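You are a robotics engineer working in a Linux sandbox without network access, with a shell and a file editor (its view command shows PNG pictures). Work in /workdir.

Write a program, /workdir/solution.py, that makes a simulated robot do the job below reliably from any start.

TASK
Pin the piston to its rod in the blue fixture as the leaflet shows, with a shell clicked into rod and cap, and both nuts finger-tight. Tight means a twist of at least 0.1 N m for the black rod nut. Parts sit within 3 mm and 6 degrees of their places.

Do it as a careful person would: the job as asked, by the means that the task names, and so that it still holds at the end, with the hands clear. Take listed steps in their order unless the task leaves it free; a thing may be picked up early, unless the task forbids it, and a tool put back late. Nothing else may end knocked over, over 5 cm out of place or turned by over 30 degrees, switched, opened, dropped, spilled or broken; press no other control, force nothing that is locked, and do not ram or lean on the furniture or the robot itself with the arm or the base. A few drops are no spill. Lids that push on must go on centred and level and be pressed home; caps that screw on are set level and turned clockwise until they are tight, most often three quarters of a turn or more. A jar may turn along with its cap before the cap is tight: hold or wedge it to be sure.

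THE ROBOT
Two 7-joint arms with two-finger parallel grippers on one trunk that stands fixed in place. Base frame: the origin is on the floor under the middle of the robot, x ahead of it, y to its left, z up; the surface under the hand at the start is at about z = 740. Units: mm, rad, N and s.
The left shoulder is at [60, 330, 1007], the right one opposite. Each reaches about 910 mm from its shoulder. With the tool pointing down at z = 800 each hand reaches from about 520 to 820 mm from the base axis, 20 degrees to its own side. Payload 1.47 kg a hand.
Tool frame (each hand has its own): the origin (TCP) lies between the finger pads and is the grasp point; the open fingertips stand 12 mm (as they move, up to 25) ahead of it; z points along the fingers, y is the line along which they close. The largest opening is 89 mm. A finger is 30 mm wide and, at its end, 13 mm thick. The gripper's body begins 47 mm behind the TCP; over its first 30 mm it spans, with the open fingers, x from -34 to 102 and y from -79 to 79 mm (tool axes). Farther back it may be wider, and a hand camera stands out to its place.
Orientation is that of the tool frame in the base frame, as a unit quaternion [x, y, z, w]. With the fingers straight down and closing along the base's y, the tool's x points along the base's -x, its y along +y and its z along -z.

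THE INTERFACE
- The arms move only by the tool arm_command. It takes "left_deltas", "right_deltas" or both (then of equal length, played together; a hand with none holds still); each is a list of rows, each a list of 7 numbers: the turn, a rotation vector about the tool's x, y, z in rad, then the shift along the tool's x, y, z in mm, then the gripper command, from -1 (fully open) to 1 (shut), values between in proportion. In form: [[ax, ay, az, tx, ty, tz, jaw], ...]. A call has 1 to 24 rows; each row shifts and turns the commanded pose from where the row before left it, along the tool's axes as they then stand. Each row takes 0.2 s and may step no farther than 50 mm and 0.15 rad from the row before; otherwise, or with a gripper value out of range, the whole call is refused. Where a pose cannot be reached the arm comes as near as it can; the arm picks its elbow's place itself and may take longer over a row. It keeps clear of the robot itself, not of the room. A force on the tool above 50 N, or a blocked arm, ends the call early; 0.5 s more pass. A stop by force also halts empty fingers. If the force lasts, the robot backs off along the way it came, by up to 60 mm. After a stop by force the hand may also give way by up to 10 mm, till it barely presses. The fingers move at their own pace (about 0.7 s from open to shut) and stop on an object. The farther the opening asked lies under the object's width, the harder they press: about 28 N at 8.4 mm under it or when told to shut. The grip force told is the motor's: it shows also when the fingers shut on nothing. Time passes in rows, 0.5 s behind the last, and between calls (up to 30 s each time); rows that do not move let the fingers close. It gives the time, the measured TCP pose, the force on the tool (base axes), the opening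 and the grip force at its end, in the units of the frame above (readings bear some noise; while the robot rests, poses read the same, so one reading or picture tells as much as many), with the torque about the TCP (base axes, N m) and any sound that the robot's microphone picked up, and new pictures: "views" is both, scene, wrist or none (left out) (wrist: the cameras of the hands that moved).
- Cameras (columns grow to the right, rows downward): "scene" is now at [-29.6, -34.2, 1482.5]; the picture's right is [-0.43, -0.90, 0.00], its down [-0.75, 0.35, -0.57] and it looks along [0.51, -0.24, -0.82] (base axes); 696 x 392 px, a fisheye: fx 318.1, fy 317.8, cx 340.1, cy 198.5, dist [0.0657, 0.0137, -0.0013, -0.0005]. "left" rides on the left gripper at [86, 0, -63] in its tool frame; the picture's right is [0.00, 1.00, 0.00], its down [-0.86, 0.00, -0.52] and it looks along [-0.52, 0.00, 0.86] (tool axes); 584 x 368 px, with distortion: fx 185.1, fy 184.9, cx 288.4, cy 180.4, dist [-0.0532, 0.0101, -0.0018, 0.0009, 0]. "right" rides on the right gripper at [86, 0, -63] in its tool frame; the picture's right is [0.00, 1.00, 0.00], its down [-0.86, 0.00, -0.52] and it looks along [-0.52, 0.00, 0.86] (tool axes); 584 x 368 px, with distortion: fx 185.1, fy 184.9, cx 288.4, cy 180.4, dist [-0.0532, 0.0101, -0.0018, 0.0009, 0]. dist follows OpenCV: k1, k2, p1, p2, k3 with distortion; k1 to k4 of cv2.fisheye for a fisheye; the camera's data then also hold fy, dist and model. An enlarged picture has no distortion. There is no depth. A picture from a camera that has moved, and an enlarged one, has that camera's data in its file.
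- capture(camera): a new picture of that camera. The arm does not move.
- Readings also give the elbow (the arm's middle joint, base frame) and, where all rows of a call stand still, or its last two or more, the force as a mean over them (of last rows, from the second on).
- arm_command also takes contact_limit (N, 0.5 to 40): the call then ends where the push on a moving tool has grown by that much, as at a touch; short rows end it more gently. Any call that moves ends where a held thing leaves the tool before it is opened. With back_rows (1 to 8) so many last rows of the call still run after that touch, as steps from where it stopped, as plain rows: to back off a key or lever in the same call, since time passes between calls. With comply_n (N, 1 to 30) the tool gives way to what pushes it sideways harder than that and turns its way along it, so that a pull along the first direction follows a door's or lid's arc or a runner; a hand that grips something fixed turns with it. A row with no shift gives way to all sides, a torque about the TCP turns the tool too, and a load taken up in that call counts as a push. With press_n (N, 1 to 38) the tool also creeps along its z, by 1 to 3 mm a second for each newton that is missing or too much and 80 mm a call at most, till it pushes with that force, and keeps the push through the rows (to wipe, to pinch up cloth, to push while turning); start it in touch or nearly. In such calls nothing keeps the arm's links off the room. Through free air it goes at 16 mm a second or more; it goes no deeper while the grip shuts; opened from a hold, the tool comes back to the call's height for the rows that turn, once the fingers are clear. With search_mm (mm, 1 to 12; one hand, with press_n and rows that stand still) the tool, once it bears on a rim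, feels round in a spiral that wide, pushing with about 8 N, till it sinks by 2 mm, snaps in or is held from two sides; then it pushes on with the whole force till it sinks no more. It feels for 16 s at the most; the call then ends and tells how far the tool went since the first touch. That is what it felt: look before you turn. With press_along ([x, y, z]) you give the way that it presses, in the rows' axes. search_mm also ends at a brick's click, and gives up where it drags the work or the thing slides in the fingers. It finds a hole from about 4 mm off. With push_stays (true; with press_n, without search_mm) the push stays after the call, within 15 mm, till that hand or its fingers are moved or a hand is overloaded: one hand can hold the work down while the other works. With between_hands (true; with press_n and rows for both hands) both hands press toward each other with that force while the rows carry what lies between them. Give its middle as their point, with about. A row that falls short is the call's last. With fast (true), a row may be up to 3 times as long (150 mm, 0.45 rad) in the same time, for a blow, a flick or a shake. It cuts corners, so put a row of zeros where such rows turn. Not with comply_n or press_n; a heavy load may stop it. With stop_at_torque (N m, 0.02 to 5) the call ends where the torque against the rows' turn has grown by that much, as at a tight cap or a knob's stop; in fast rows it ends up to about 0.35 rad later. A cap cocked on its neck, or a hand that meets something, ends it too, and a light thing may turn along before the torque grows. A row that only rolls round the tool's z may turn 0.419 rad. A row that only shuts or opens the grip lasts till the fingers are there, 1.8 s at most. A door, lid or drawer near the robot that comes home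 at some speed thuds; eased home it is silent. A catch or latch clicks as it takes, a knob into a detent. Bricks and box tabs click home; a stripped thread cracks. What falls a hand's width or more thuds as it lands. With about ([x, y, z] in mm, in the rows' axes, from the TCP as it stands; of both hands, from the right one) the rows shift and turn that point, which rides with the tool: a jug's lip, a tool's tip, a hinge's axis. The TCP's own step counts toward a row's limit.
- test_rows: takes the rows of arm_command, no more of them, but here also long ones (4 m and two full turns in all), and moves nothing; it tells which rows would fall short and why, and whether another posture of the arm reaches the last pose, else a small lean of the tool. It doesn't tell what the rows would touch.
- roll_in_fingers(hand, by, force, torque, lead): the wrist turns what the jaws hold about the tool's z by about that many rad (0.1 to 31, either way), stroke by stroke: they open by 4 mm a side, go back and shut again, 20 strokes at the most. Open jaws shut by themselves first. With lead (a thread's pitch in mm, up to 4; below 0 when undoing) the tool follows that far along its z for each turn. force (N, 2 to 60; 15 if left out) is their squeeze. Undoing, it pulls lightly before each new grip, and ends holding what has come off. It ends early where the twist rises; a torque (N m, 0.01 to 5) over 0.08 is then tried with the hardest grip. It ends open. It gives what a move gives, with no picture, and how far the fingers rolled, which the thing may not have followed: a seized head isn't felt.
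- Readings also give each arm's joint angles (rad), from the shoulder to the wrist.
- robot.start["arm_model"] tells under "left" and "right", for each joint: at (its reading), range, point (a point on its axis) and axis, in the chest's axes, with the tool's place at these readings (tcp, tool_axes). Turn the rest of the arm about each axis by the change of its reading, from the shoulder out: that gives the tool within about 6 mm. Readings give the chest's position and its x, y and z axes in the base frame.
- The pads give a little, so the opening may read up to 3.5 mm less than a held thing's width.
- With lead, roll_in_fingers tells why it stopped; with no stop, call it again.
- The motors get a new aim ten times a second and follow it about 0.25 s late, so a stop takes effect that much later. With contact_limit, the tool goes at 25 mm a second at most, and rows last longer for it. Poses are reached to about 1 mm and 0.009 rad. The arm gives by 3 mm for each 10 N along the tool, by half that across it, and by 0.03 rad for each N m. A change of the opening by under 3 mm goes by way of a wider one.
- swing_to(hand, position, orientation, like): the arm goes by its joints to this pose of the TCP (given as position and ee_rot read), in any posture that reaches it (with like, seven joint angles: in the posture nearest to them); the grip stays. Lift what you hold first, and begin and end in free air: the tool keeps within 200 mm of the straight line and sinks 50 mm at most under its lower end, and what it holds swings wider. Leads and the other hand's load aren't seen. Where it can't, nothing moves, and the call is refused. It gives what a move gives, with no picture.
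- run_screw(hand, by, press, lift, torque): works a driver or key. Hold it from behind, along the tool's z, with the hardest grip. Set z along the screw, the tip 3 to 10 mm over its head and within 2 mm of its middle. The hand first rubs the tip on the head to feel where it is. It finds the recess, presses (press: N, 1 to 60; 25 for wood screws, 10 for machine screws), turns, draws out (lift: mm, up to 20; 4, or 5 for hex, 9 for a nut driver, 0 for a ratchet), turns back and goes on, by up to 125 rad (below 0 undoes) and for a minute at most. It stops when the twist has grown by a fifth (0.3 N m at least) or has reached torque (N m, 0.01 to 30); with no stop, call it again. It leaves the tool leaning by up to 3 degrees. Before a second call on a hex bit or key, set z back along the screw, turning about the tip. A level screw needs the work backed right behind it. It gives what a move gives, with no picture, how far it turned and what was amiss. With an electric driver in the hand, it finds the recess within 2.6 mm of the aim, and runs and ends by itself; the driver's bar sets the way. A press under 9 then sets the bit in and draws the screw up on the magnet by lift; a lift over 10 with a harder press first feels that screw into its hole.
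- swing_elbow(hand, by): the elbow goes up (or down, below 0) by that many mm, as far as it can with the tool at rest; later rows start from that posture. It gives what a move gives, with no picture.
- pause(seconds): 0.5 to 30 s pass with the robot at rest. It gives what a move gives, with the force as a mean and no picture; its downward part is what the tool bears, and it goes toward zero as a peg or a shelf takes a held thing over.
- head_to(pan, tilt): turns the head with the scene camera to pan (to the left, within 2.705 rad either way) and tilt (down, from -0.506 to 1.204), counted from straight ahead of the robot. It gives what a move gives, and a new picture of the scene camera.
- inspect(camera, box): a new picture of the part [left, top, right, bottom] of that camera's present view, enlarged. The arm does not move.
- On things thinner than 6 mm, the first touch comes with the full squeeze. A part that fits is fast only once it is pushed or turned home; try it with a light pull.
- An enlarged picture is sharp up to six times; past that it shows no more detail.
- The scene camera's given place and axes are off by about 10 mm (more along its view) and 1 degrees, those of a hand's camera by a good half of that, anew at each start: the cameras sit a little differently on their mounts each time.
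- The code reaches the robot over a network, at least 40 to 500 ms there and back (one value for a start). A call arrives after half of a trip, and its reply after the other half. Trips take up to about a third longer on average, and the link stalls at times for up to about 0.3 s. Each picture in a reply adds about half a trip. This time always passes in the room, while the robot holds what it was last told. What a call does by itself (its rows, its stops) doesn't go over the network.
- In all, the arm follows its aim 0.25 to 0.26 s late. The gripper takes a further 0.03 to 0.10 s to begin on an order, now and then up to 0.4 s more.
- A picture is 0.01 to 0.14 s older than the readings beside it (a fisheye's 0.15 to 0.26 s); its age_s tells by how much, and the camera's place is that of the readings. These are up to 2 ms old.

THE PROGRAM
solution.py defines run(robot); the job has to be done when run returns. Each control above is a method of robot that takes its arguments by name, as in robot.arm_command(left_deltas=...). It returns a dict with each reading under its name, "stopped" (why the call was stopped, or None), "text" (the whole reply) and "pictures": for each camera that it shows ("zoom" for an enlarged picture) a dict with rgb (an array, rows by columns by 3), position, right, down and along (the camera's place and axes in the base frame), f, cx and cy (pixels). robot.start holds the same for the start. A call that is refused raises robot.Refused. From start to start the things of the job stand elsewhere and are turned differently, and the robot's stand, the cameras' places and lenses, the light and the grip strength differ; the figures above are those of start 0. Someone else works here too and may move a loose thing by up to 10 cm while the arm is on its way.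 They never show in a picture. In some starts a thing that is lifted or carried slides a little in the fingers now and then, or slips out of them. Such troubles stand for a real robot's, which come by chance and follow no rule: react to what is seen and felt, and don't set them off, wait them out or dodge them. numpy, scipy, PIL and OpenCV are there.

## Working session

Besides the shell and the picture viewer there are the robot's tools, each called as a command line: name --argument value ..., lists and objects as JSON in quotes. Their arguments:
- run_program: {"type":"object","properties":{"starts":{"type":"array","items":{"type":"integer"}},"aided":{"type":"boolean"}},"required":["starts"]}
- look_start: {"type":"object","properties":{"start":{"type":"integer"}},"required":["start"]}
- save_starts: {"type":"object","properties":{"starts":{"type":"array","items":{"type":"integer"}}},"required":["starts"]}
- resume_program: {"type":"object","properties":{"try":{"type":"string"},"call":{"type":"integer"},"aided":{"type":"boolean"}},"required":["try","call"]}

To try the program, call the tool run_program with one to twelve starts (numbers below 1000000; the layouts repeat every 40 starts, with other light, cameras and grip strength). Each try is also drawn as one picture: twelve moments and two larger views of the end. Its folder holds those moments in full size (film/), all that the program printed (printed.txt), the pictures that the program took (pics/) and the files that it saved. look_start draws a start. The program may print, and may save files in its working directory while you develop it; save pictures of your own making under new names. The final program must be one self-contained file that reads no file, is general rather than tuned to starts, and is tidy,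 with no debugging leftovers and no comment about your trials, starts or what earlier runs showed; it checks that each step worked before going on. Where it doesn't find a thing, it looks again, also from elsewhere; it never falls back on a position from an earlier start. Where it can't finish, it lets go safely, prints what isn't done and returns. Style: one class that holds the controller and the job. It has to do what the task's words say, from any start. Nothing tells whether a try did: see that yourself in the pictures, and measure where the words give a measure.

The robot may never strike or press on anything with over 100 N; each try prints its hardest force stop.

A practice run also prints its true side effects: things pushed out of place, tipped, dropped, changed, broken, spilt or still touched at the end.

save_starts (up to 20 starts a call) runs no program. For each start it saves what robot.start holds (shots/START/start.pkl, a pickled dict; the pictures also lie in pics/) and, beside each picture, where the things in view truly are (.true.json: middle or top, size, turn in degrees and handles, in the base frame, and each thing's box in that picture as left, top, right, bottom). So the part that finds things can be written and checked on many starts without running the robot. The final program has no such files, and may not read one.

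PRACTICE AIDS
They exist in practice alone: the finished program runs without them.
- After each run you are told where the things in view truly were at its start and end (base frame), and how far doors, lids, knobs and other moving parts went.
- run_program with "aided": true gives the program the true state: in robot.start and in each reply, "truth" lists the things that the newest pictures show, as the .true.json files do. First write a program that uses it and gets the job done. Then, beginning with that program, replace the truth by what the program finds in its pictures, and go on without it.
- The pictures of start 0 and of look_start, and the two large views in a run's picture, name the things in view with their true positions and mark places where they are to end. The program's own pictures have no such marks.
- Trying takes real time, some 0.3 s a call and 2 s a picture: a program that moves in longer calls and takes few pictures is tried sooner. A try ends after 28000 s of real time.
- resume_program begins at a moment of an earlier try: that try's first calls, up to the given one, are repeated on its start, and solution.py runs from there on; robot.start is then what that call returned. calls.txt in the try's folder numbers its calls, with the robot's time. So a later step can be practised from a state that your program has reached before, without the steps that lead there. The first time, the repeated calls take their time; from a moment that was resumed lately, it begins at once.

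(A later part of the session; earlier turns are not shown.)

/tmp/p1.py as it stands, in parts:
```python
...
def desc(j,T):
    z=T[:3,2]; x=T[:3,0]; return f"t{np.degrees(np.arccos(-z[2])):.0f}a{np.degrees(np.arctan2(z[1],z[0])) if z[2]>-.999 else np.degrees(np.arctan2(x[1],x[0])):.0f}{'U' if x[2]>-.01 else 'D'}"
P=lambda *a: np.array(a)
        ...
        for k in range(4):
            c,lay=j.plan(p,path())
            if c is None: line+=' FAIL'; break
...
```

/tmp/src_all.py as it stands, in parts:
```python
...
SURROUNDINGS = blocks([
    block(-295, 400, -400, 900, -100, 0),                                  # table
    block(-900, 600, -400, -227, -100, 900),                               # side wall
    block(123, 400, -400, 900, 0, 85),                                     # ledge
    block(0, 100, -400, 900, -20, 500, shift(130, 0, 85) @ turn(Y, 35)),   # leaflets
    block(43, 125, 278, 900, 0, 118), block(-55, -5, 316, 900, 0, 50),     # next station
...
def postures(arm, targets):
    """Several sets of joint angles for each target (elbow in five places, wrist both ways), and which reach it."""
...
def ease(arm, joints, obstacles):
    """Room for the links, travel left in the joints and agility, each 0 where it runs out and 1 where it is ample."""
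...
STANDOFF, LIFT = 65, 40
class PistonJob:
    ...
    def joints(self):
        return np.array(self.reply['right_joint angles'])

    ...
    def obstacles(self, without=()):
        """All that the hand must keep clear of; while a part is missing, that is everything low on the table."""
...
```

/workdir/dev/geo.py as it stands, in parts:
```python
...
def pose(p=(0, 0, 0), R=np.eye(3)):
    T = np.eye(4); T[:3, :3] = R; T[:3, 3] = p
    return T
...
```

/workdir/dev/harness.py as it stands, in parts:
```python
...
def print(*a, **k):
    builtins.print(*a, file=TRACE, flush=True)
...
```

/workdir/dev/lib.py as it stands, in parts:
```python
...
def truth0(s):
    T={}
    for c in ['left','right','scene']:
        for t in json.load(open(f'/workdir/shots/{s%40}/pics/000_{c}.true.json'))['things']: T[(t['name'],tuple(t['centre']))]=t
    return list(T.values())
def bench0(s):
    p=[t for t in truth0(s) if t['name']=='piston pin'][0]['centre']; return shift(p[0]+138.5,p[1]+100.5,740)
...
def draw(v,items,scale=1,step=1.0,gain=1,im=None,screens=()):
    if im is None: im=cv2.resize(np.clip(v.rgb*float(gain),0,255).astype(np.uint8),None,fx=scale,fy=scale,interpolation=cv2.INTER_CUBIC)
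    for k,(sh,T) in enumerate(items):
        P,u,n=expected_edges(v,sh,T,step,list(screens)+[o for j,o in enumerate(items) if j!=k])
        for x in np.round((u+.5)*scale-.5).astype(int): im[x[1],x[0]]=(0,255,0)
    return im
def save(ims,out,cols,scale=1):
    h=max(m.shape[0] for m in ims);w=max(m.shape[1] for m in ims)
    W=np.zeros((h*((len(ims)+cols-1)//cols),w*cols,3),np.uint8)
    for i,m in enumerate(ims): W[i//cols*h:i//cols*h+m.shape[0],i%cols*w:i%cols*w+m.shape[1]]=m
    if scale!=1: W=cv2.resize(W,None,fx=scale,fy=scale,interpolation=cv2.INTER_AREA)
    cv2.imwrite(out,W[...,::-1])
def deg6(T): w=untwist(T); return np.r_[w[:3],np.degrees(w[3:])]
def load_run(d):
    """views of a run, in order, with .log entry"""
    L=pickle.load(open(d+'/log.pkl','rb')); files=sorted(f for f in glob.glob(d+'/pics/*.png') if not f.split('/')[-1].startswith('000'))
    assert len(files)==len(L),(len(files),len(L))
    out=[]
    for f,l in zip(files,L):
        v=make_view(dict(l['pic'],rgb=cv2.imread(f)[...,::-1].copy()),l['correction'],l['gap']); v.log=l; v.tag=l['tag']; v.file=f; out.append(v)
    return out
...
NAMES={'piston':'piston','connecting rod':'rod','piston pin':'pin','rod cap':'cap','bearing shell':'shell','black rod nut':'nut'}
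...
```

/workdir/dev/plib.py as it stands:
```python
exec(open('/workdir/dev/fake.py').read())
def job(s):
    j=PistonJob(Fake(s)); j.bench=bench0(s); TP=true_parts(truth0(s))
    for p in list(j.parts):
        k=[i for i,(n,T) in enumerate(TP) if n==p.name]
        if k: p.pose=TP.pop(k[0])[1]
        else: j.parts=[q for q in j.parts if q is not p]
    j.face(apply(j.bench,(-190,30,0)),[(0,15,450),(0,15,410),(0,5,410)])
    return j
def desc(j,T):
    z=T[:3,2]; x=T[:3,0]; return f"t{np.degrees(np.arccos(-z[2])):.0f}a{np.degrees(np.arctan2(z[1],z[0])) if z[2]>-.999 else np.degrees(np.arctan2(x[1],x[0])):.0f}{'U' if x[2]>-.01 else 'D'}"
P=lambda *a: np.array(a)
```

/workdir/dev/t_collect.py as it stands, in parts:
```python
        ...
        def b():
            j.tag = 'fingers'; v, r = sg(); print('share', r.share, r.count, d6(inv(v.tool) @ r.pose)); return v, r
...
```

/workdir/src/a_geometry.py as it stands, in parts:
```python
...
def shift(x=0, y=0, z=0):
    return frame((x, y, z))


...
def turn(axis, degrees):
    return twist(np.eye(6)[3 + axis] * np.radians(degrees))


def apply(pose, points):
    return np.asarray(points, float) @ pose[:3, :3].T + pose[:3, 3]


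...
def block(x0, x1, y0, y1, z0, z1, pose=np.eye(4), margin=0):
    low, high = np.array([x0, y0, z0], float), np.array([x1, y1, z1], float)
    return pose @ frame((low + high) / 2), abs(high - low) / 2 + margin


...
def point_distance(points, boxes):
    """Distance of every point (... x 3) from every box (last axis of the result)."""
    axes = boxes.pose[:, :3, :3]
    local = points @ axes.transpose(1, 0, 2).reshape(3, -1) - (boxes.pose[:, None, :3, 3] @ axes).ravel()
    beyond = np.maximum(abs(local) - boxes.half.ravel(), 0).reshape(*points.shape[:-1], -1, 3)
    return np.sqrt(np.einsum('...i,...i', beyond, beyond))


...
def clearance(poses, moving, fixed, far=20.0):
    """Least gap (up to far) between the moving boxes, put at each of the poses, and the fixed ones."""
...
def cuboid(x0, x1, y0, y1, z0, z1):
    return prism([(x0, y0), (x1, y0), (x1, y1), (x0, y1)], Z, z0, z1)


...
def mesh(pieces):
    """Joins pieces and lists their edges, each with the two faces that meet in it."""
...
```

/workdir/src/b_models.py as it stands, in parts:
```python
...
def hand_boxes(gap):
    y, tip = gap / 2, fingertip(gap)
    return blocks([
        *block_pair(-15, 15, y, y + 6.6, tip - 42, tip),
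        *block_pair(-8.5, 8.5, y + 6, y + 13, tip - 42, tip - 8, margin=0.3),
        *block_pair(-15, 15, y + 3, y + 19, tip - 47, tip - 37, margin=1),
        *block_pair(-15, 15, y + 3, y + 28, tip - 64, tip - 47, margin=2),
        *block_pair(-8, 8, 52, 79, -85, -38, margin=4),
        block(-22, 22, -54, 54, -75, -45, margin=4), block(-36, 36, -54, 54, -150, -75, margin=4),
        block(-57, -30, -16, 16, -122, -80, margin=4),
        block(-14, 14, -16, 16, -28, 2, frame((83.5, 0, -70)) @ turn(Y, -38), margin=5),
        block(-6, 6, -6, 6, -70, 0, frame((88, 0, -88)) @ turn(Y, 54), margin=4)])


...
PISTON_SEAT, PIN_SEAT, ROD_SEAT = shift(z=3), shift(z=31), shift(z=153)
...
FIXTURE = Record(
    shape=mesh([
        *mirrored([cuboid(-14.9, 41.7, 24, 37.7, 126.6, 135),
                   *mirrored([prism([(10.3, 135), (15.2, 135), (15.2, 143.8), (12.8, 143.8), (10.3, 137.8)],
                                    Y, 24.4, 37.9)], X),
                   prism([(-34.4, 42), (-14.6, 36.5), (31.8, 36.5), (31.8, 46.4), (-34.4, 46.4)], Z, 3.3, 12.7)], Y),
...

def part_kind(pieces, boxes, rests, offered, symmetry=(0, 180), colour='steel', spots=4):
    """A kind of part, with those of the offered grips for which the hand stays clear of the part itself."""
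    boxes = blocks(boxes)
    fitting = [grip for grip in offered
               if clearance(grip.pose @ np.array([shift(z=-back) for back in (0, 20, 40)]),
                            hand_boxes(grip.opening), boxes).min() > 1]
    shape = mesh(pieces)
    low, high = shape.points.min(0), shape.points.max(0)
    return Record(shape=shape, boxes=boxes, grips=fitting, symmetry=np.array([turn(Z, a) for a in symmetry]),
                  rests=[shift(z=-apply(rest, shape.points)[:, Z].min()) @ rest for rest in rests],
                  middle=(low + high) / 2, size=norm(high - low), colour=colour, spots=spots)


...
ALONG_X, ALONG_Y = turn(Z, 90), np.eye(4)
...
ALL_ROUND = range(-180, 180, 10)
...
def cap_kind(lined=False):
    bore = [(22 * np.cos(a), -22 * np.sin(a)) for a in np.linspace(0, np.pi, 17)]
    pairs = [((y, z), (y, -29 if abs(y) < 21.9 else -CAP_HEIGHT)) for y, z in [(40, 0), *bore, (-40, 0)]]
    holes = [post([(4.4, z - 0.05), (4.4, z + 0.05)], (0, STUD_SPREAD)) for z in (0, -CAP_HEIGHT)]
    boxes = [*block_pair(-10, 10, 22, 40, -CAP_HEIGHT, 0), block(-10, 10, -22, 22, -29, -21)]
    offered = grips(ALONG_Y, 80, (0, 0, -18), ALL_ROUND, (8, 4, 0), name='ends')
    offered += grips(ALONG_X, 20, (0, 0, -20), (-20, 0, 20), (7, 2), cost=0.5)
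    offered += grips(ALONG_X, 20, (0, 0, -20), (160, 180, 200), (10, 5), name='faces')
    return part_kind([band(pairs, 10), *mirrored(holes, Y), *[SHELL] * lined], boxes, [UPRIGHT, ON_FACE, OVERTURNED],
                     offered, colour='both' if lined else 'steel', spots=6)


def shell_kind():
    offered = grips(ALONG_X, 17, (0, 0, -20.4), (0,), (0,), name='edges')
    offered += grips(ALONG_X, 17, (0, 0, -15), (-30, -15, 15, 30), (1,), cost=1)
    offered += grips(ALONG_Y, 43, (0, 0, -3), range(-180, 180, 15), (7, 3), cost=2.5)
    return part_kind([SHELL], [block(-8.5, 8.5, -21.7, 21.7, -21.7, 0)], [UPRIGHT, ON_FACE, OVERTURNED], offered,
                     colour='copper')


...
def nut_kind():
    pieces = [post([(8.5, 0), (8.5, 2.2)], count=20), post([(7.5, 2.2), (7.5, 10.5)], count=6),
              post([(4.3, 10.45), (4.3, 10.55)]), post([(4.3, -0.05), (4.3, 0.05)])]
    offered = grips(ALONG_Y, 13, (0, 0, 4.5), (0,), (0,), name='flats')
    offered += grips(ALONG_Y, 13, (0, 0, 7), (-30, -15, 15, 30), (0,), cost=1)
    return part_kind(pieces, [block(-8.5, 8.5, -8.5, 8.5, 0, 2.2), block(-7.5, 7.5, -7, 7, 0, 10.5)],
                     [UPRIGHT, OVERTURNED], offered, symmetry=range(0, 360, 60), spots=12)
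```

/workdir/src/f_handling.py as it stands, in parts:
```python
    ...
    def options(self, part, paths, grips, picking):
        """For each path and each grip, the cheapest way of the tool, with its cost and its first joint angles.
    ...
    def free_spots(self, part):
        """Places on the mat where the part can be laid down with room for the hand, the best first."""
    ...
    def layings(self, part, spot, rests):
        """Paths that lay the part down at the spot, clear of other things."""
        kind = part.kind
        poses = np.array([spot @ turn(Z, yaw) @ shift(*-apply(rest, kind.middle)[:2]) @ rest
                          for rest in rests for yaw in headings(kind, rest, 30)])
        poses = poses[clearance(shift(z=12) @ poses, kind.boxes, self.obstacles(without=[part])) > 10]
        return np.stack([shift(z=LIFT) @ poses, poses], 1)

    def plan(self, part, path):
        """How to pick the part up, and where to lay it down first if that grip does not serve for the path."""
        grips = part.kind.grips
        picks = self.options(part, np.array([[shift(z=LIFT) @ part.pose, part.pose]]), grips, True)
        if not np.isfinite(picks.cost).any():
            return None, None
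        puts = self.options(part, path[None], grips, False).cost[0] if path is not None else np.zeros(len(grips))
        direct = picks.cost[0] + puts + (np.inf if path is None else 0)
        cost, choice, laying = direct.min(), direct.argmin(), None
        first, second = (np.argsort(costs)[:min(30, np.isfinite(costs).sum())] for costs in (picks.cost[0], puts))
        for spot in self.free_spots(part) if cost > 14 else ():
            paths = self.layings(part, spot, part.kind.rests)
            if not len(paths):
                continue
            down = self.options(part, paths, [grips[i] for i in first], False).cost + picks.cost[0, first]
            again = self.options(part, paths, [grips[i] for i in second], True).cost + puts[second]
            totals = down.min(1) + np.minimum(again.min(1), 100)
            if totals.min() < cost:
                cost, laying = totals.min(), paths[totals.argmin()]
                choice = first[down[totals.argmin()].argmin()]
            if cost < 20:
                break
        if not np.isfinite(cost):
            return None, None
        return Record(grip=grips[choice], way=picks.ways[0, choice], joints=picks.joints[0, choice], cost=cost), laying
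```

```bash
cd /workdir && python3 - <<'E'
p='/workdir/src/b_models.py'; s=open(p).read()
s=s.replace("""    offered = grips(ALONG_Y, 13, (0, 0, 4.5), (0,), (0,), name='flats')
    offered += grips(ALONG_Y, 13, (0, 0, 7), (-30, -15, 15, 30), (0,), cost=1)
""","""    offered = []
    for angle in (0, -12, 12, -24, 24):
        offered += grips(turn(Z, angle), 13, (0, 0, 4.5), (0,), (0,), cost=abs(angle) / 20, name='flats')
        offered += grips(turn(Z, angle), 13, (0, 0, 7), (-30, -15, 15, 30), (0,), cost=1 + abs(angle) / 20)
""")
open(p,'w').write(s)
p='/workdir/src/f_handling.py'; s=open(p).read()
a=s.index('    def plan(')
s=s[:a]+'''    def plan(self, part, path, named=None):
        """How to pick the part up, and where to lay it down first if that grip does not serve for the path."""
        grips = part.kind.grips
        picks = self.options(part, np.array([[shift(z=LIFT) @ part.pose, part.pose]]), grips, True)
        puts = self.options(part, path[None], grips, False).cost[0]
        puts[[named not in (None, grip.name) for grip in grips]] = np.inf
        first, second = np.flatnonzero(np.isfinite(picks.cost[0])), np.flatnonzero(np.isfinite(puts))
        if not len(first) or not len(second):
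            return None, None
        cost, choice, laying = (picks.cost[0] + puts).min(), (picks.cost[0] + puts).argmin(), None
        for spot in self.free_spots(part) if cost > 14 else ():
            paths = self.layings(part, spot, part.kind.rests)
            if not len(paths):
                continue
            down = self.options(part, paths, [grips[i] for i in first], False).cost + picks.cost[0, first]
            again = self.options(part, paths, [grips[i] for i in second], True).cost + puts[second]
            totals = down.min(1) + np.minimum(again.min(1), 100) + 3
            if totals.min() < cost:
                cost, laying = totals.min(), paths[totals.argmin()]
                choice = first[down[totals.argmin()].argmin()]
            if cost < 25:
                break
        if not np.isfinite(cost):
            return None, None
        return Record(grip=grips[choice], way=picks.ways[0, choice], joints=picks.joints[0, choice], cost=cost), laying
'''
open(p,'w').write(s)
E
sed -i "s/c,lay=j.plan(p,path())/c,lay=j.plan(p,path(),dict(pin='end',shell='edges',nut='flats').get(n))/" /tmp/p1.py; sed -i 's/np.arccos(-z\[2\])/np.arccos(np.clip(-z[2],-1,1))/' /tmp/p1.py dev/plib.py; cp /tmp/p1.py dev/p_all.py
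export OMP_NUM_THREADS=1 OPENBLAS_NUM_THREADS=1; (timeout 560 python3 /tmp/p1.py $(seq 0 2 38) > /tmp/pa.txt 2>&1 &) ; timeout 560 python3 /tmp/p1.py $(seq 1 2 39) > /tmp/pb.txt 2>&1; cat /tmp/pa.txt /tmp/pb.txt | sort -n | sed 's/ |shell [0-3]ed:[^ ]*//g; s/ |nut [0-5]fl:[^ ]*//g'
```

```text
0: |piston 8sk:t40a-169U>t40a0U |rod 7en:t15a174U>t75a0D |pin 6en:t15a180D>t15a-0D |cap 104en:t0a-19U>L 103en:t0a30U>L 103en:t0a30U>L 103en:t0a30U>L |nut 7fl:t0a-145U>t0a0U 48s
1: |piston 6sk:t60a-99U>t60a0U |rod 7en:t15a-166U>t75a0D |pin 6en:t15a180D>t15a-0D |shell FAIL |cap FAIL |nut 6fl:t0a131U>t0a0U |nut 13:t15a-104D>L 4fl:t0a60U>t0a0U 9s
2: |piston 5sk:t50a-91U>t50a0U |rod 7en:t0a170U>t90a0D |pin 6en:t15a180D>t15a-0D |cap 103en:t0a11U>L 103en:t0a0U>L 103en:t0a0U>L 103en:t0a0U>L |nut 8fl:t0a97U>t0a0U 47s
3: |piston 5sk:t50a-38U>t50a0U |rod 7en:t15a152U>t75a0D |pin 6en:t15a180D>t15a-0D |cap 103en:t0a-8U>L 103en:t0a0U>L 103en:t0a0U>L 103en:t0a0U>L 45s
4: |piston 7sk:t50a-59U>t50a0U |rod 8en:t15a-177U>t75a0D |pin 6en:t15a180D>t15a-0D |cap 103en:t0a101U>L 103en:t0a30U>L 103en:t0a30U>L 103en:t0a30U>L |nut 6fl:t0a138U>t0a0U 38s
5: |piston 6sk:t40a-79U>t40a0U |rod 7en:t0a173U>t90a0D |pin 6en:t15a180D>t15a-0D |cap 103en:t0a-25U>L 103en:t0a30U>L 103en:t0a30U>L 103en:t0a30U>L |nut 7fl:t0a-36U>t0a84U 47s
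6: |piston 4sk:t50a-45U>t50a0U |rod 10en:t0a-162U>t90a-0D |pin 5en:t20a180D>t20a-0D |cap 103en:t0a-27U>L 103en:t0a0U>L 103en:t0a0U>L 103en:t0a0U>L |nut 12:t15a-100D>L 4fl:t0a30U>t0a0U 38s
7: |piston 4sk:t40a-103U>t40a0U |rod 6en:t0a21U>t90a0U |pin FAIL |cap 103en:t0a37U>L 103en:t0a30U>L 103en:t0a30U>L 103en:t0a30U>L 46s
8: |piston 3sk:t50a-77D>t50a0D |rod 13en:t5a20D>t95a0D |pin 6en:t15a180D>t15a-0D |cap 103en:t0a93U>L 103en:t0a0U>L 103en:t0a0U>L 103en:t0a0U>L |nut 10:t15a-129D>L 4fl:t0a60U>t0a0U 29s
9: |piston 5sk:t40a25U>t40a0U |rod 11en:t0a-173U>t90a0D |pin 5en:t20a180D>t20a-0D |cap 104en:t0a31U>L 103en:t0a0U>L 103en:t0a0U>L 103en:t0a0U>L 32s
10: |piston 8sk:t40a-4D>t40a0D |rod 12en:t5a2D>t95a0D |pin 5en:t20a180D>t20a-0D |cap 103en:t0a17U>L 103en:t0a0U>L 103en:t0a0U>L 103en:t0a0U>L |nut 12:t15a11D>L 4fl:t0a0U>t0a0U 37s
11: |piston 2sk:t50a-97D>t50a0D |rod 8en:t15a180U>t75a0D |pin 3en:t50a-0D>t50a-0D |shell 9:t15a-178D>L 1ed:t0a-60U>t0a-90U |shell FAIL |cap FAIL 4s
12: |piston 16:t30a-113D>L 6sk:t50a-120U>t50a0U |rod 9en:t0a180U>t90a0D |pin 6en:t15a180D>t15a-0D |cap 103en:t0a80U>L 103en:t0a30U>L 103en:t0a30U>L 103en:t0a30U>L 26s
13: |piston 8sk:t50a-5D>t50a0D |rod 7en:t0a165U>t90a0D |pin 6en:t15a180D>t15a-0D |cap 103en:t0a22U>L 103en:t0a30U>L 103en:t0a30U>L 103en:t0a30U>L |nut 7fl:t0a-34U>t0a0U 29s
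14: |piston 21:t15a-70D>L 8sk:t50a-0U>t50a-0U |rod 6en:t5a23U>t95a0U |pin 7en:t20a180D>t20a-0D |cap 103en:t0a-4U>L 103en:t0a30U>L 103en:t0a30U>L 103en:t0a30U>L |nut 11fl:t0a122U>t0a12U 31s
15: |piston 3sk:t50a26D>t50a0D |rod 7en:t10a151D>t80a0U |pin 3en:t45a-0U>t45a-0U |cap 104en:t0a32U>L 103en:t0a0U>L 103en:t0a0U>L 103en:t0a0U>L |nut 9:t15a-82D>L 4fl:t0a0U>t0a0U 32s
16: |piston 22sk:t0a-18U>L 9sk:t50a0U>t50a0U |rod 8en:t10a21U>t100a-180U |pin 7en:t20a180D>t20a-0D |shell 9:t15a-118U>L 2ed:t0a-30U>t0a56U |cap 104en:t0a-34U>L 103en:t0a30U>L 103en:t0a30U>L 103en:t0a30U>L |nut 6fl:t0a158U>t0a0U 29s
17: |piston 4sk:t50a-78U>t50a0U |rod 4en:t5a-178D>t85a-0U |pin 5en:t20a180D>t20a-0D |cap 104en:t0a-19U>L 103en:t0a0U>L 103en:t0a0U>L 103en:t0a0U>L |nut 12fl:t0a-136U>t0a84U |nut 6fl:t0a61U>t0a0U 32s
18: |piston 4sk:t50a-111U>t50a0U |rod 7en:t0a-165U>t90a0D |pin 5en:t20a180D>t20a-0D |cap 106:t0a29U>L 103en:t0a-60U>L 103en:t0a30U>L 103en:t0a30U>L |nut 7fl:t0a149U>t0a0U |nut 7fl:t0a-16U>t0a-84U 31s
19: |piston 7sk:t0a-30U>L 3sk:t50a30D>t50a0D |rod 10en:t0a-168U>t90a0D |pin 3en:t50a-0D>t50a-0D |cap 103en:t0a-58U>L 103en:t0a0U>L 103en:t0a0U>L 103en:t0a0U>L |nut 11fl:t0a117U>t0a12U 31s
20: |piston 5sk:t50a15D>t50a0D |rod 6en:t0a163U>t90a0D |pin 5en:t20a180D>t20a-0D |cap 103en:t0a-19U>L 103en:t0a0U>L 103en:t0a0U>L 103en:t0a0U>L |nut FAIL |nut FAIL 37s
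21: |piston 6sk:t50a-51U>t50a0U |rod 7en:t15a-178U>t75a0D |pin 6en:t15a180D>t15a-0D |shell 9:t15a-113U>L 2ed:t0a90U>t0a2U |cap 104en:t0a92U>L 103en:t0a30U>L 103en:t0a30U>L 103en:t0a30U>L 30s
22: |piston 5sk:t50a-54U>t50a0U |rod 5en:t20a170D>t70a0U |pin 6en:t20a180D>t20a-0D |shell FAIL |cap FAIL |nut FAIL |nut 7fl:t0a-6U>t0a0U 3s
23: |piston 14:t15a-122D>L 4sk:t40a-30U>t40a0U |rod 7en:t0a-178U>t90a0D |pin 5en:t20a180D>t20a-0D |cap 103en:t0a21U>L 103en:t0a0U>L 103en:t0a0U>L 103en:t0a0U>L 36s
24: |piston 16sk:t0a85U>L 7sk:t40a-30U>t40a0U |rod 7en:t15a176U>t75a0D |pin 6en:t15a180D>t15a-0D |shell 5ed:t0a-61U>t0a55U |cap 104en:t0a-35U>L 103en:t0a30U>L 103en:t0a30U>L 103en:t0a30U>L |nut 9fl:t0a-174U>t0a-12U 29s
25: |piston 5sk:t40a-141D>t40a-0D |rod 10:t20a-2U>L 5en:t0a60U>t90a0D |pin 5en:t20a180D>t20a-0D |shell FAIL |cap 106:t20a-32D>L 104en:t0a-60U>L 103en:t0a30U>L 103en:t0a30U>L 34s
26: |piston 4sk:t40a-110D>t40a0D |rod 10en:t0a-166U>t90a-0D |pin 5en:t20a180D>t20a-0D |cap 104:t0a96U>L 103en:t0a90U>L 103en:t0a0U>L 103en:t0a0U>L 31s
27: |piston 3sk:t50a-6D>t50a0D |rod 4en:t15a161D>t75a-0U |pin 5en:t20a180D>t20a-0D |shell FAIL |cap 107:t20a-24U>L 103en:t0a0U>L 103en:t0a0U>L 103en:t0a0U>L |nut 6fl:t0a16U>t0a0U |nut 10:t15a-73D>L 4fl:t0a30U>t0a0U 31s
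28: |piston 5sk:t40a-124D>t40a-0D |rod 6en:t0a163U>t90a0D |pin 5en:t20a180D>t20a-0D |cap 104en:t0a74U>L 103en:t0a0U>L 103en:t0a0U>L 103en:t0a0U>L |nut 10:t15a-50D>L 4fl:t0a30U>t0a0U 33s
29: |piston 3sk:t50a-84D>t50a0D |rod 10:t20a-20U>L 4en:t20a-90D>t70a0U |pin 5en:t50a-0D>t50a-0D |cap 103en:t0a-60U>L 103en:t0a0U>L 103en:t0a0U>L 103en:t0a0U>L |nut 6fl:t0a25U>t0a0U 30s
30: |piston 5sk:t50a-107U>t50a0U |rod 6en:t5a27U>t95a-0U |pin 4en:t45a-0U>t45a-0U |cap 103en:t0a-26U>L 103en:t0a0U>L 103en:t0a0U>L 103en:t0a0U>L |nut FAIL 28s
31: |piston 4sk:t50a-86U>t50a0U |rod 12:t30a-1U>L 4en:t20a120D>t70a0U |pin 5en:t50a-0D>t50a-0D |shell FAIL |cap 104en:t0a-114U>L 103en:t0a0U>L 103en:t0a0U>L 103en:t0a0U>L 30s
33: |piston 6sk:t50a-8D>t50a0D |rod 5en:t20a-176D>t70a0U |pin 6en:t20a180D>t20a-0D |cap 105en:t0a-23U>L 103en:t0a0U>L 103en:t0a0U>L 103en:t0a0U>L 25s
```

```bash
cd /workdir && python3 - <<'E'
p='/workdir/src/b_models.py'; s=open(p).read()
s=s.replace("""    offered = grips(ALONG_Y, 80, (0, 0, -18), ALL_ROUND, (8, 4, 0), name='ends')
    offered += grips(ALONG_X, 20, (0, 0, -20), (-20, 0, 20), (7, 2), cost=0.5)
    offered += grips(ALONG_X, 20, (0, 0, -20), (160, 180, 200), (10, 5), name='faces')
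""","""    offered = grips(ALONG_Y, 80, (0, 0, -11), range(-70, 71, 10), (9, 4, 0))
    offered += grips(ALONG_Y, 80, (0, 0, -18), range(80, 281, 10), (9, 4, 0))
    offered += grips(ALONG_X, 20, (0, 0, -20), (-20, 0, 20), (7, 2), cost=0.5)
    offered += grips(ALONG_X, 20, (0, 24, -12), range(-45, 46, 15), (5,), cost=2)
    offered += grips(ALONG_X, 20, (0, 0, -20), (160, 180, 200), (10, 5))
""")
open(p,'w').write(s)
E
cat > dev/why.py <<'E'
exec(open('/workdir/dev/plib.py').read())
from collections import Counter
def why(j,p):
    fx=j.obstacles(without=[p]); names=['table','wall','ledge','leaf','bar','manif','plugs']+['fix']*len(FIXTURE.boxes.half)+['holder']*2+['robot']*4
    for q in j.parts:
        if q is not p: names+=[q.name]*len(q.kind.boxes.half)
    res=[]
    for g in p.kind.grips:
        for S in p.kind.symmetry:
            T=p.pose@S@g.pose; W=P(T,T@shift(z=-30),T@shift(z=-65),shift(z=20)@T,shift(z=40)@T)
            c=[clearance(W,hand_boxes(g.opening),Record(pose=fx.pose[i:i+1],half=fx.half[i:i+1])).min() if point_distance(T[:3,3],Record(pose=fx.pose[i:i+1],half=fx.half[i:i+1]))[0]<200 else 20 for i in range(len(names))] if clearance(W,hand_boxes(g.opening),Record(pose=fx.pose[:1],half=fx.half[:1])).min()>1 else None
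            if c is not None: c[0]=20; res.append((round(min(c),1),names[int(np.argmin(c))],desc(j,T),T))
    res.sort(key=lambda r:-r[0])
    print(p.name,deg6(inv(j.bench)@p.pose),[r[:3] for r in res[:12:2]])
    q,ok=postures(j.arm,res[0][3][None]); print('   ',res[0][3][:3,3],ok.sum(),ease(j.arm,q[0][ok[0]],fx).T[:5].round(1).tolist())
for a in sys.argv[1:]:
    s,n=a.split(':'); j=job(int(s))
    for p in j.parts:
        if p.name==n: print(s,end=' '); why(j,p)
E
python3 dev/why.py 1:cap 11:cap 22:cap 7:pin 20:nut 22:nut 30:nut | sed 's/np.float64//g'
```

```text
1 cap [  68.5   78.5   29.    -0.    -0.  -106. ] [((0.4), 'fix', 't45a-16D'), ((-15.4), 'fix', 't45a-16U'), ((-16.0), 'fix', 't0a164U'), ((-16.3), 'fix', 't30a-16U'), ((-18.3), 'fix', 't0a-16U'), ((-23.4), 'fix', 't0a164U')]
    [ 581.02 -181.68  770.43] 15 [[1.2, 1.9, 0.8], [0.9, 1.4, 2.0], [1.2, 1.9, 0.9], [1.0, 1.4, 2.1], [1.2, 1.9, 0.7]]
11 cap [-19.5 261.5  29.    0.    0.   52. ] [((5.4), 'plugs', 't0a-128U'), ((5.2), 'bar', 't30a-38U'), ((2.7), 'plugs', 't10a52D'), ((1.9), 'manif', 't0a142U'), ((1.4), 'plugs', 't0a-128U'), ((0.0), 'plugs', 't20a52D')]
    [ 629.   -110.    772.71] 5 [[1.2, 0.7, 1.7], [1.2, 1.4, 1.7], [1.2, 0.1, 1.7], [1.2, -0.2, 1.7], [1.2, 1.7, 1.7]]
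22 cap [-21.5 273.5  29.    0.    0.  125. ] [((2.8), 'manif', 't45a35U'), ((1.6), 'manif', 't30a35U'), ((-0.4), 'bar', 't20a-55D'), ((-0.4), 'bar', 't20a-55U'), ((-0.5), 'manif', 't30a-55D'), ((-0.5), 'manif', 't30a-55U')]
    [585.66   8.06 770.43] 15 [[1.3, 1.9, 1.3], [1.3, 1.9, 1.3], [1.3, 1.9, 1.3], [1.3, 0.6, 1.1], [1.3, -0.1, 1.2]]
7 pin [-138.5 -100.5   27.     0.     0.     0. ] [((8.1), 'holder', 't15a180U'), ((7.9), 'holder', 't10a180U'), ((7.4), 'holder', 't10a180U'), ((7.3), 'holder', 't15a180U'), ((6.9), 'piston', 't10a-0U'), ((6.4), 'piston', 't10a-0U')]
    [ 550.69 -372.    788.25] 15 [[0.1, -0.3, 2.0], [1.0, 0.3, 1.9], [-1.2, 0.0, 1.9], [-1.2, 0.2, 1.9], [1.0, 0.5, 1.9]]
20 nut [ 16.5  291.5    0.05   0.     0.   -85.  ] [((-2.5), 'bar', 't15a35D'), ((-2.6), 'manif', 't15a-13D'), ((-3.9), 'manif', 't15a23D'), ((-3.9), 'manif', 't15a11D'), ((-5.9), 'bar', 't15a47D'), ((-5.9), 'manif', 't15a-1D')]
    [659.93  16.45 770.15] 5 [[1.1, -0.2, 1.6], [1.1, 0.4, 1.6], [1.1, -0.0, 1.6], [1.1, 0.3, 1.6], [1.1, 0.8, 1.6]]
20 nut [ 66.5   74.5    0.05   0.     0.   172.  ] [((-13.6), 'leaf', 't15a-56D'), ((-13.6), 'leaf', 't15a-56U'), ((-16.8), 'leaf', 't15a-176U'), ((-16.8), 'fix', 't15a-44D'), ((-16.8), 'fix', 't15a-44U'), ((-17.4), 'leaf', 't15a172U')]
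    [ 711.54 -191.87  770.15] 5 [[1.0, 2.4, 1.4], [1.0, 2.0, 1.4], [1.0, 2.3, 1.4], [1.0, 1.1, 1.4], [1.0, 1.8, 1.4]]
22 nut [  14.5    74.5     0.05   -0.     -0.   -158.  ] [((2.8), 'fix', 't15a-98D'), ((2.1), 'fix', 't15a-86D'), ((0.4), 'fix', 't15a-110D'), ((-0.8), 'fix', 't15a-74D'), ((-2.1), 'fix', 't15a-62D'), ((-5.1), 'fix', 't15a-50D')]
    [ 613.86 -190.87  770.15] 5 [[1.0, 2.8, 1.8], [1.0, 2.5, 1.7], [0.9, 2.7, 1.8], [1.0, 1.3, 1.7], [1.0, 2.3, 1.7]]
22 nut [-235.5  -121.5     0.05   -0.     -0.   -126.  ] [(20, 'table', 't0a-6U'), (20, 'table', 't0a114U'), (20, 'table', 't0a54U'), (20, 'table', 't0a174U'), (20, 'table', 't15a-66D'), (20, 'table', 't15a-126U')]
    [ 363.   -393.    768.47] 15 [[0.1, 0.5, 1.2], [-0.8, 0.5, 0.3], [0.8, 0.5, 0.3], [0.5, 0.5, 0.6], [-0.3, 0.5, 0.6]]
30 nut [-249.5   240.5     0.05    0.      0.    155.  ] [((19.4), 'plugs', 't15a95D'), ((19.4), 'plugs', 't15a95U'), ((18.9), 'plugs', 't0a-85U'), ((18.9), 'plugs', 't0a95U'), ((18.8), 'plugs', 't15a83D'), ((18.8), 'plugs', 't15a83U')]
    [ 349.54 -187.17  770.15] 15 [[1.8, 0.5, 0.9], [1.9, 0.5, 0.1], [1.8, 0.6, 0.3], [1.8, 0.6, 1.0], [1.9, 0.5, 0.1]]
30 nut [ 86.5   83.5    0.05   0.     0.   167.  ] [((-5.4), 'leaf', 't0a-169U'), ((-7.1), 'fix', 't0a167U'), ((-12.0), 'fix', 't0a179U'), ((-15.3), 'fix', 't15a-37D'), ((-15.3), 'fix', 't15a-37U'), ((-17.0), 'fix', 't0a155U')]
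    [ 685.   -338.    768.47] 5 [[0.7, -0.0, 1.6], [0.7, 0.6, 1.6], [0.7, -0.3, 1.6], [0.7, -0.0, 1.6], [0.7, 0.9, 1.6]]
```

```bash
cd /workdir && python3 - <<'E'
p='/workdir/src/b_models.py'; s=open(p).read()
s=s.replace("""        offered += grips(turn(Z, angle), 13, (0, 0, 7), (-30, -15, 15, 30), (0,), cost=1 + abs(angle) / 20)
""","""        offered += corner_grips(turn(Z, angle), 13, (0, 0, 2.5), (-50, -35, -20, 20, 35, 50), 1 + abs(angle) / 20)
""")
s=s.replace('''def part_kind(''','''def corner_grips(closing, width, point, tilts, cost):
    """Tilted grips for things that lie low: the lower corners of the fingertips come to the point."""
    found = []
    for tilt in tilts:
        along = 8 * np.cos(np.radians(tilt)) * np.sign(tilt), 0, 15 * abs(np.sin(np.radians(tilt)))
        found += grips(closing, width, point + apply(closing, along), (tilt,), (0,), cost)
    return found


def part_kind(''')
s=s.replace("""    offered += grips(ALONG_X, 20, (0, 24, -12), range(-45, 46, 15), (5,), cost=2)
""","""    offered += corner_grips(ALONG_X, 20, (0, 28, -23), range(-60, 61, 15), 2)
""")
s=s.replace("""    offered += grips(ALONG_X, 17, (0, 0, -15), (-30, -15, 15, 30), (1,), cost=1)
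""","""    offered += corner_grips(ALONG_X, 17, (0, 0, -20.4), (-45, -30, -15, 15, 30, 45), 1)
""")
s=s.replace("""        block(-22, 22, -54, 54, -75, -45, margin=4), block(-36, 36, -54, 54, -150, -75, margin=4),
""","""        block(-22, 22, -54, 54, -75, -45, margin=4), block(-29, 29, -54, 54, -110, -75, margin=4),
        block(-36, 36, -54, 54, -150, -110, margin=4),
""")
open(p,'w').write(s)
E
python3 dev/why.py 1:cap 22:cap 20:nut 22:nut 30:nut | sed 's/np.float64//g' | grep -v '^  '; cat > /tmp/p2.py <<'E'
exec(open('/workdir/dev/plib.py').read())
j=job(7); B=j.bench; print(B[:3,3])
j.parts[0].pose=B@PISTON_SEAT; j.parts[1].pose=B@ROD_SEAT; p=j.parts[3]
for path,pick in ((B@P(shift(-85,0,50),shift(-70,0,31),shift(-24,0,31)),False),(P(shift(z=40)@p.pose,p.pose),True)):
    o=j.options(p,path[None],p.kind.grips,pick)
    print([(i,desc(j,w[1 if pick else -2]),round(c,1)) for i,(x,c,w) in enumerate(zip(o.grips,o.cost[0],o.ways[0])) if np.isfinite(c)][::3])
E
python3 /tmp/p2.py | sed 's/np.float64//g'
```

```text
1 cap [  68.5   78.5   29.    -0.    -0.  -106. ] [((7.9), 'fix', 't60a-16U'), ((0.0), 'fix', 't45a-16U'), ((-17.1), 'fix', 't30a-16D'), ((-18.5), 'fix', 't45a-16U'), ((-19.4), 'fix', 't0a164U'), ((-21.0), 'fix', 't15a-16D')]
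22 cap [-21.5 273.5  29.    0.    0.  125. ] [((-0.4), 'bar', 't20a-55D'), ((-0.4), 'bar', 't20a-55U'), ((-0.5), 'manif', 't30a-55D'), ((-0.5), 'manif', 't30a-55U'), ((-0.6), 'plugs', 't60a35U'), ((-0.7), 'manif', 't45a35D')]
20 nut [ 16.5  291.5    0.05   0.     0.   -85.  ] [((2.8), 'bar', 't50a47U'), ((0.8), 'bar', 't50a83U'), ((0.5), 'manif', 't20a-13D'), ((0.0), 'bar', 't35a47D'), ((0.0), 'bar', 't35a47U'), ((-0.0), 'bar', 't35a59D')]
20 nut [ 66.5   74.5    0.05   0.     0.   172.  ] [((5.2), 'leaf', 't50a-56U'), ((-1.2), 'fix', 't35a-44D'), ((-1.2), 'fix', 't35a-44U'), ((-3.8), 'fix', 't50a-20U'), ((-5.7), 'leaf', 't35a-56D'), ((-5.7), 'leaf', 't35a-56U')]
22 nut [  14.5    74.5     0.05   -0.     -0.   -158.  ] [((10.4), 'rod', 't50a-86U'), ((9.6), 'fix', 't35a-98D'), ((8.7), 'rod', 't35a-86D'), ((8.0), 'fix', 't35a-110D'), ((6.8), 'bar', 't50a-98U'), ((5.9), 'fix', 't50a-50U')]
22 nut [-235.5  -121.5     0.05   -0.     -0.   -126.  ] [(20, 'table', 't0a-6U'), (20, 'table', 't0a114U'), (20, 'table', 't0a54U'), (20, 'table', 't0a174U'), (20, 'table', 't50a-6D'), (20, 'table', 't35a-6D')]
30 nut [-249.5   240.5     0.05    0.      0.    155.  ] [(20, 'table', 't20a-85D'), (20, 'table', 't20a-85U'), (20, 'table', 't20a-97D'), (20, 'table', 't20a-97U'), ((18.9), 'plugs', 't0a-85U'), ((18.9), 'plugs', 't0a95U')]
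30 nut [ 86.5   83.5    0.05   0.     0.   167.  ] [((-2.4), 'leaf', 't35a-37D'), ((-2.4), 'leaf', 't35a-37U'), ((-2.9), 'fix', 't50a-25U'), ((-5.0), 'fix', 't0a179U'), ((-5.4), 'leaf', 't0a-169U'), ((-7.1), 'fix', 't0a167U')]
[ 648.5 -271.5  740. ]
[]
[(10, 't0a0U', (4.7)), (21, 't10a180D', (4.1)), (24, 't10a180U', (4.4)), (27, 't10a180D', (3.4)), (30, 't10a180U', (4.1)), (33, 't10a180D', (2.6)), (38, 't15a180U', (5.0)), (41, 't15a180D', (3.2)), (44, 't15a180U', (4.5)), (47, 't15a180D', (3.4)), (50, 't15a180U', (3.6)), (53, 't15a180D', (3.1)), (58, 't20a180U', (3.6)), (61, 't20a180D', (4.5)), (64, 't20a180U', (4.5)), (67, 't20a180D', (4.4)), (70, 't20a180U', (5.9)), (75, 't25a180D', (5.4)), (78, 't25a180U', (6.8)), (81, 't25a180D', (6.1)), (84, 't25a180U', (7.5)), (87, 't25a180D', (6.8)), (90, 't30a180U', (6.8)), (93, 't30a180D', (5.8)), (96, 't30a180U', (7.0)), (99, 't30a180D', (6.5)), (102, 't30a180U', (7.7)), (105, 't30a180D', (7.2)), (144, 't45a-0U', (6.4)), (147, 't45a-0D', (5.2)), (150, 't45a-0U', (6.0)), (153, 't45a-0D', (5.8)), (156, 't45a-0U', (6.2)), (159, 't45a-0D', (6.5))]
```

```bash
cd /workdir && cat > /tmp/o4.py <<'E'
exec(open('/workdir/dev/lib.py').read())
S=set()
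for s in range(40):
    B=bench0(s)
    S|={(t['name'][:9],*np.round(apply(inv(B),t['centre'])[:2]/2)*2,*t['size']) for t in truth0(s) if t['name'] not in NAMES}
print(sorted(set((a[0],*map(int,a[1:])) for a in S)))
def boxmesh(b): 
    return [(mesh([cuboid(-h[0],h[0],-h[1],min(h[1],-h[1]+120),-h[2],h[2])]),T) for T,h in zip(b.pose,b.half)]
ims=[]
for d in ['008_start20','009_start14']:
    V=load_run('runs/'+d); B=V[-1].log['bench']
    v=[v for v in V if v.tag=='over'][3]
    items=[(m,B@T) for m,T in boxmesh(SURROUNDINGS)[4:]]
    im=None
    for it in items: im=draw(v,[it],1.5,im=im)
    ims.append(im)
    v=[v for v in V if v.tag=='fix'][3]; print(deg6(inv(B)@v.camera)); ims.append(cv2.resize(v.rgb,None,fx=1.5,fy=1.5))
save(ims,'/tmp/o.png',2,1)
E
python3 /tmp/o4.py
```

```text
[('air line ', -248, 298, 13, 15, 38), ('air line ', -248, 300, 13, 15, 38), ('air line ', -208, 298, 13, 15, 38), ('air line ', -208, 300, 13, 15, 38), ('air line ', -168, 298, 13, 15, 38), ('air line ', -168, 300, 13, 15, 38), ('air line ', -128, 298, 13, 15, 38), ('air line ', -128, 300, 13, 15, 38), ('air line ', -88, 298, 13, 15, 38), ('air line ', -88, 300, 13, 15, 38), ('air line ', 228, 468, 420, 193, 265), ('piston an', 226, 20, 420, 193, 265), ('piston an', 230, 26, 420, 193, 265), ('piston an', 232, 6, 420, 193, 265)]
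[ 35.74  61.9  316.08 158.55 -43.25  -6.46]
[ 32.57  71.52 330.34 158.86 -42.25  -6.12]
```

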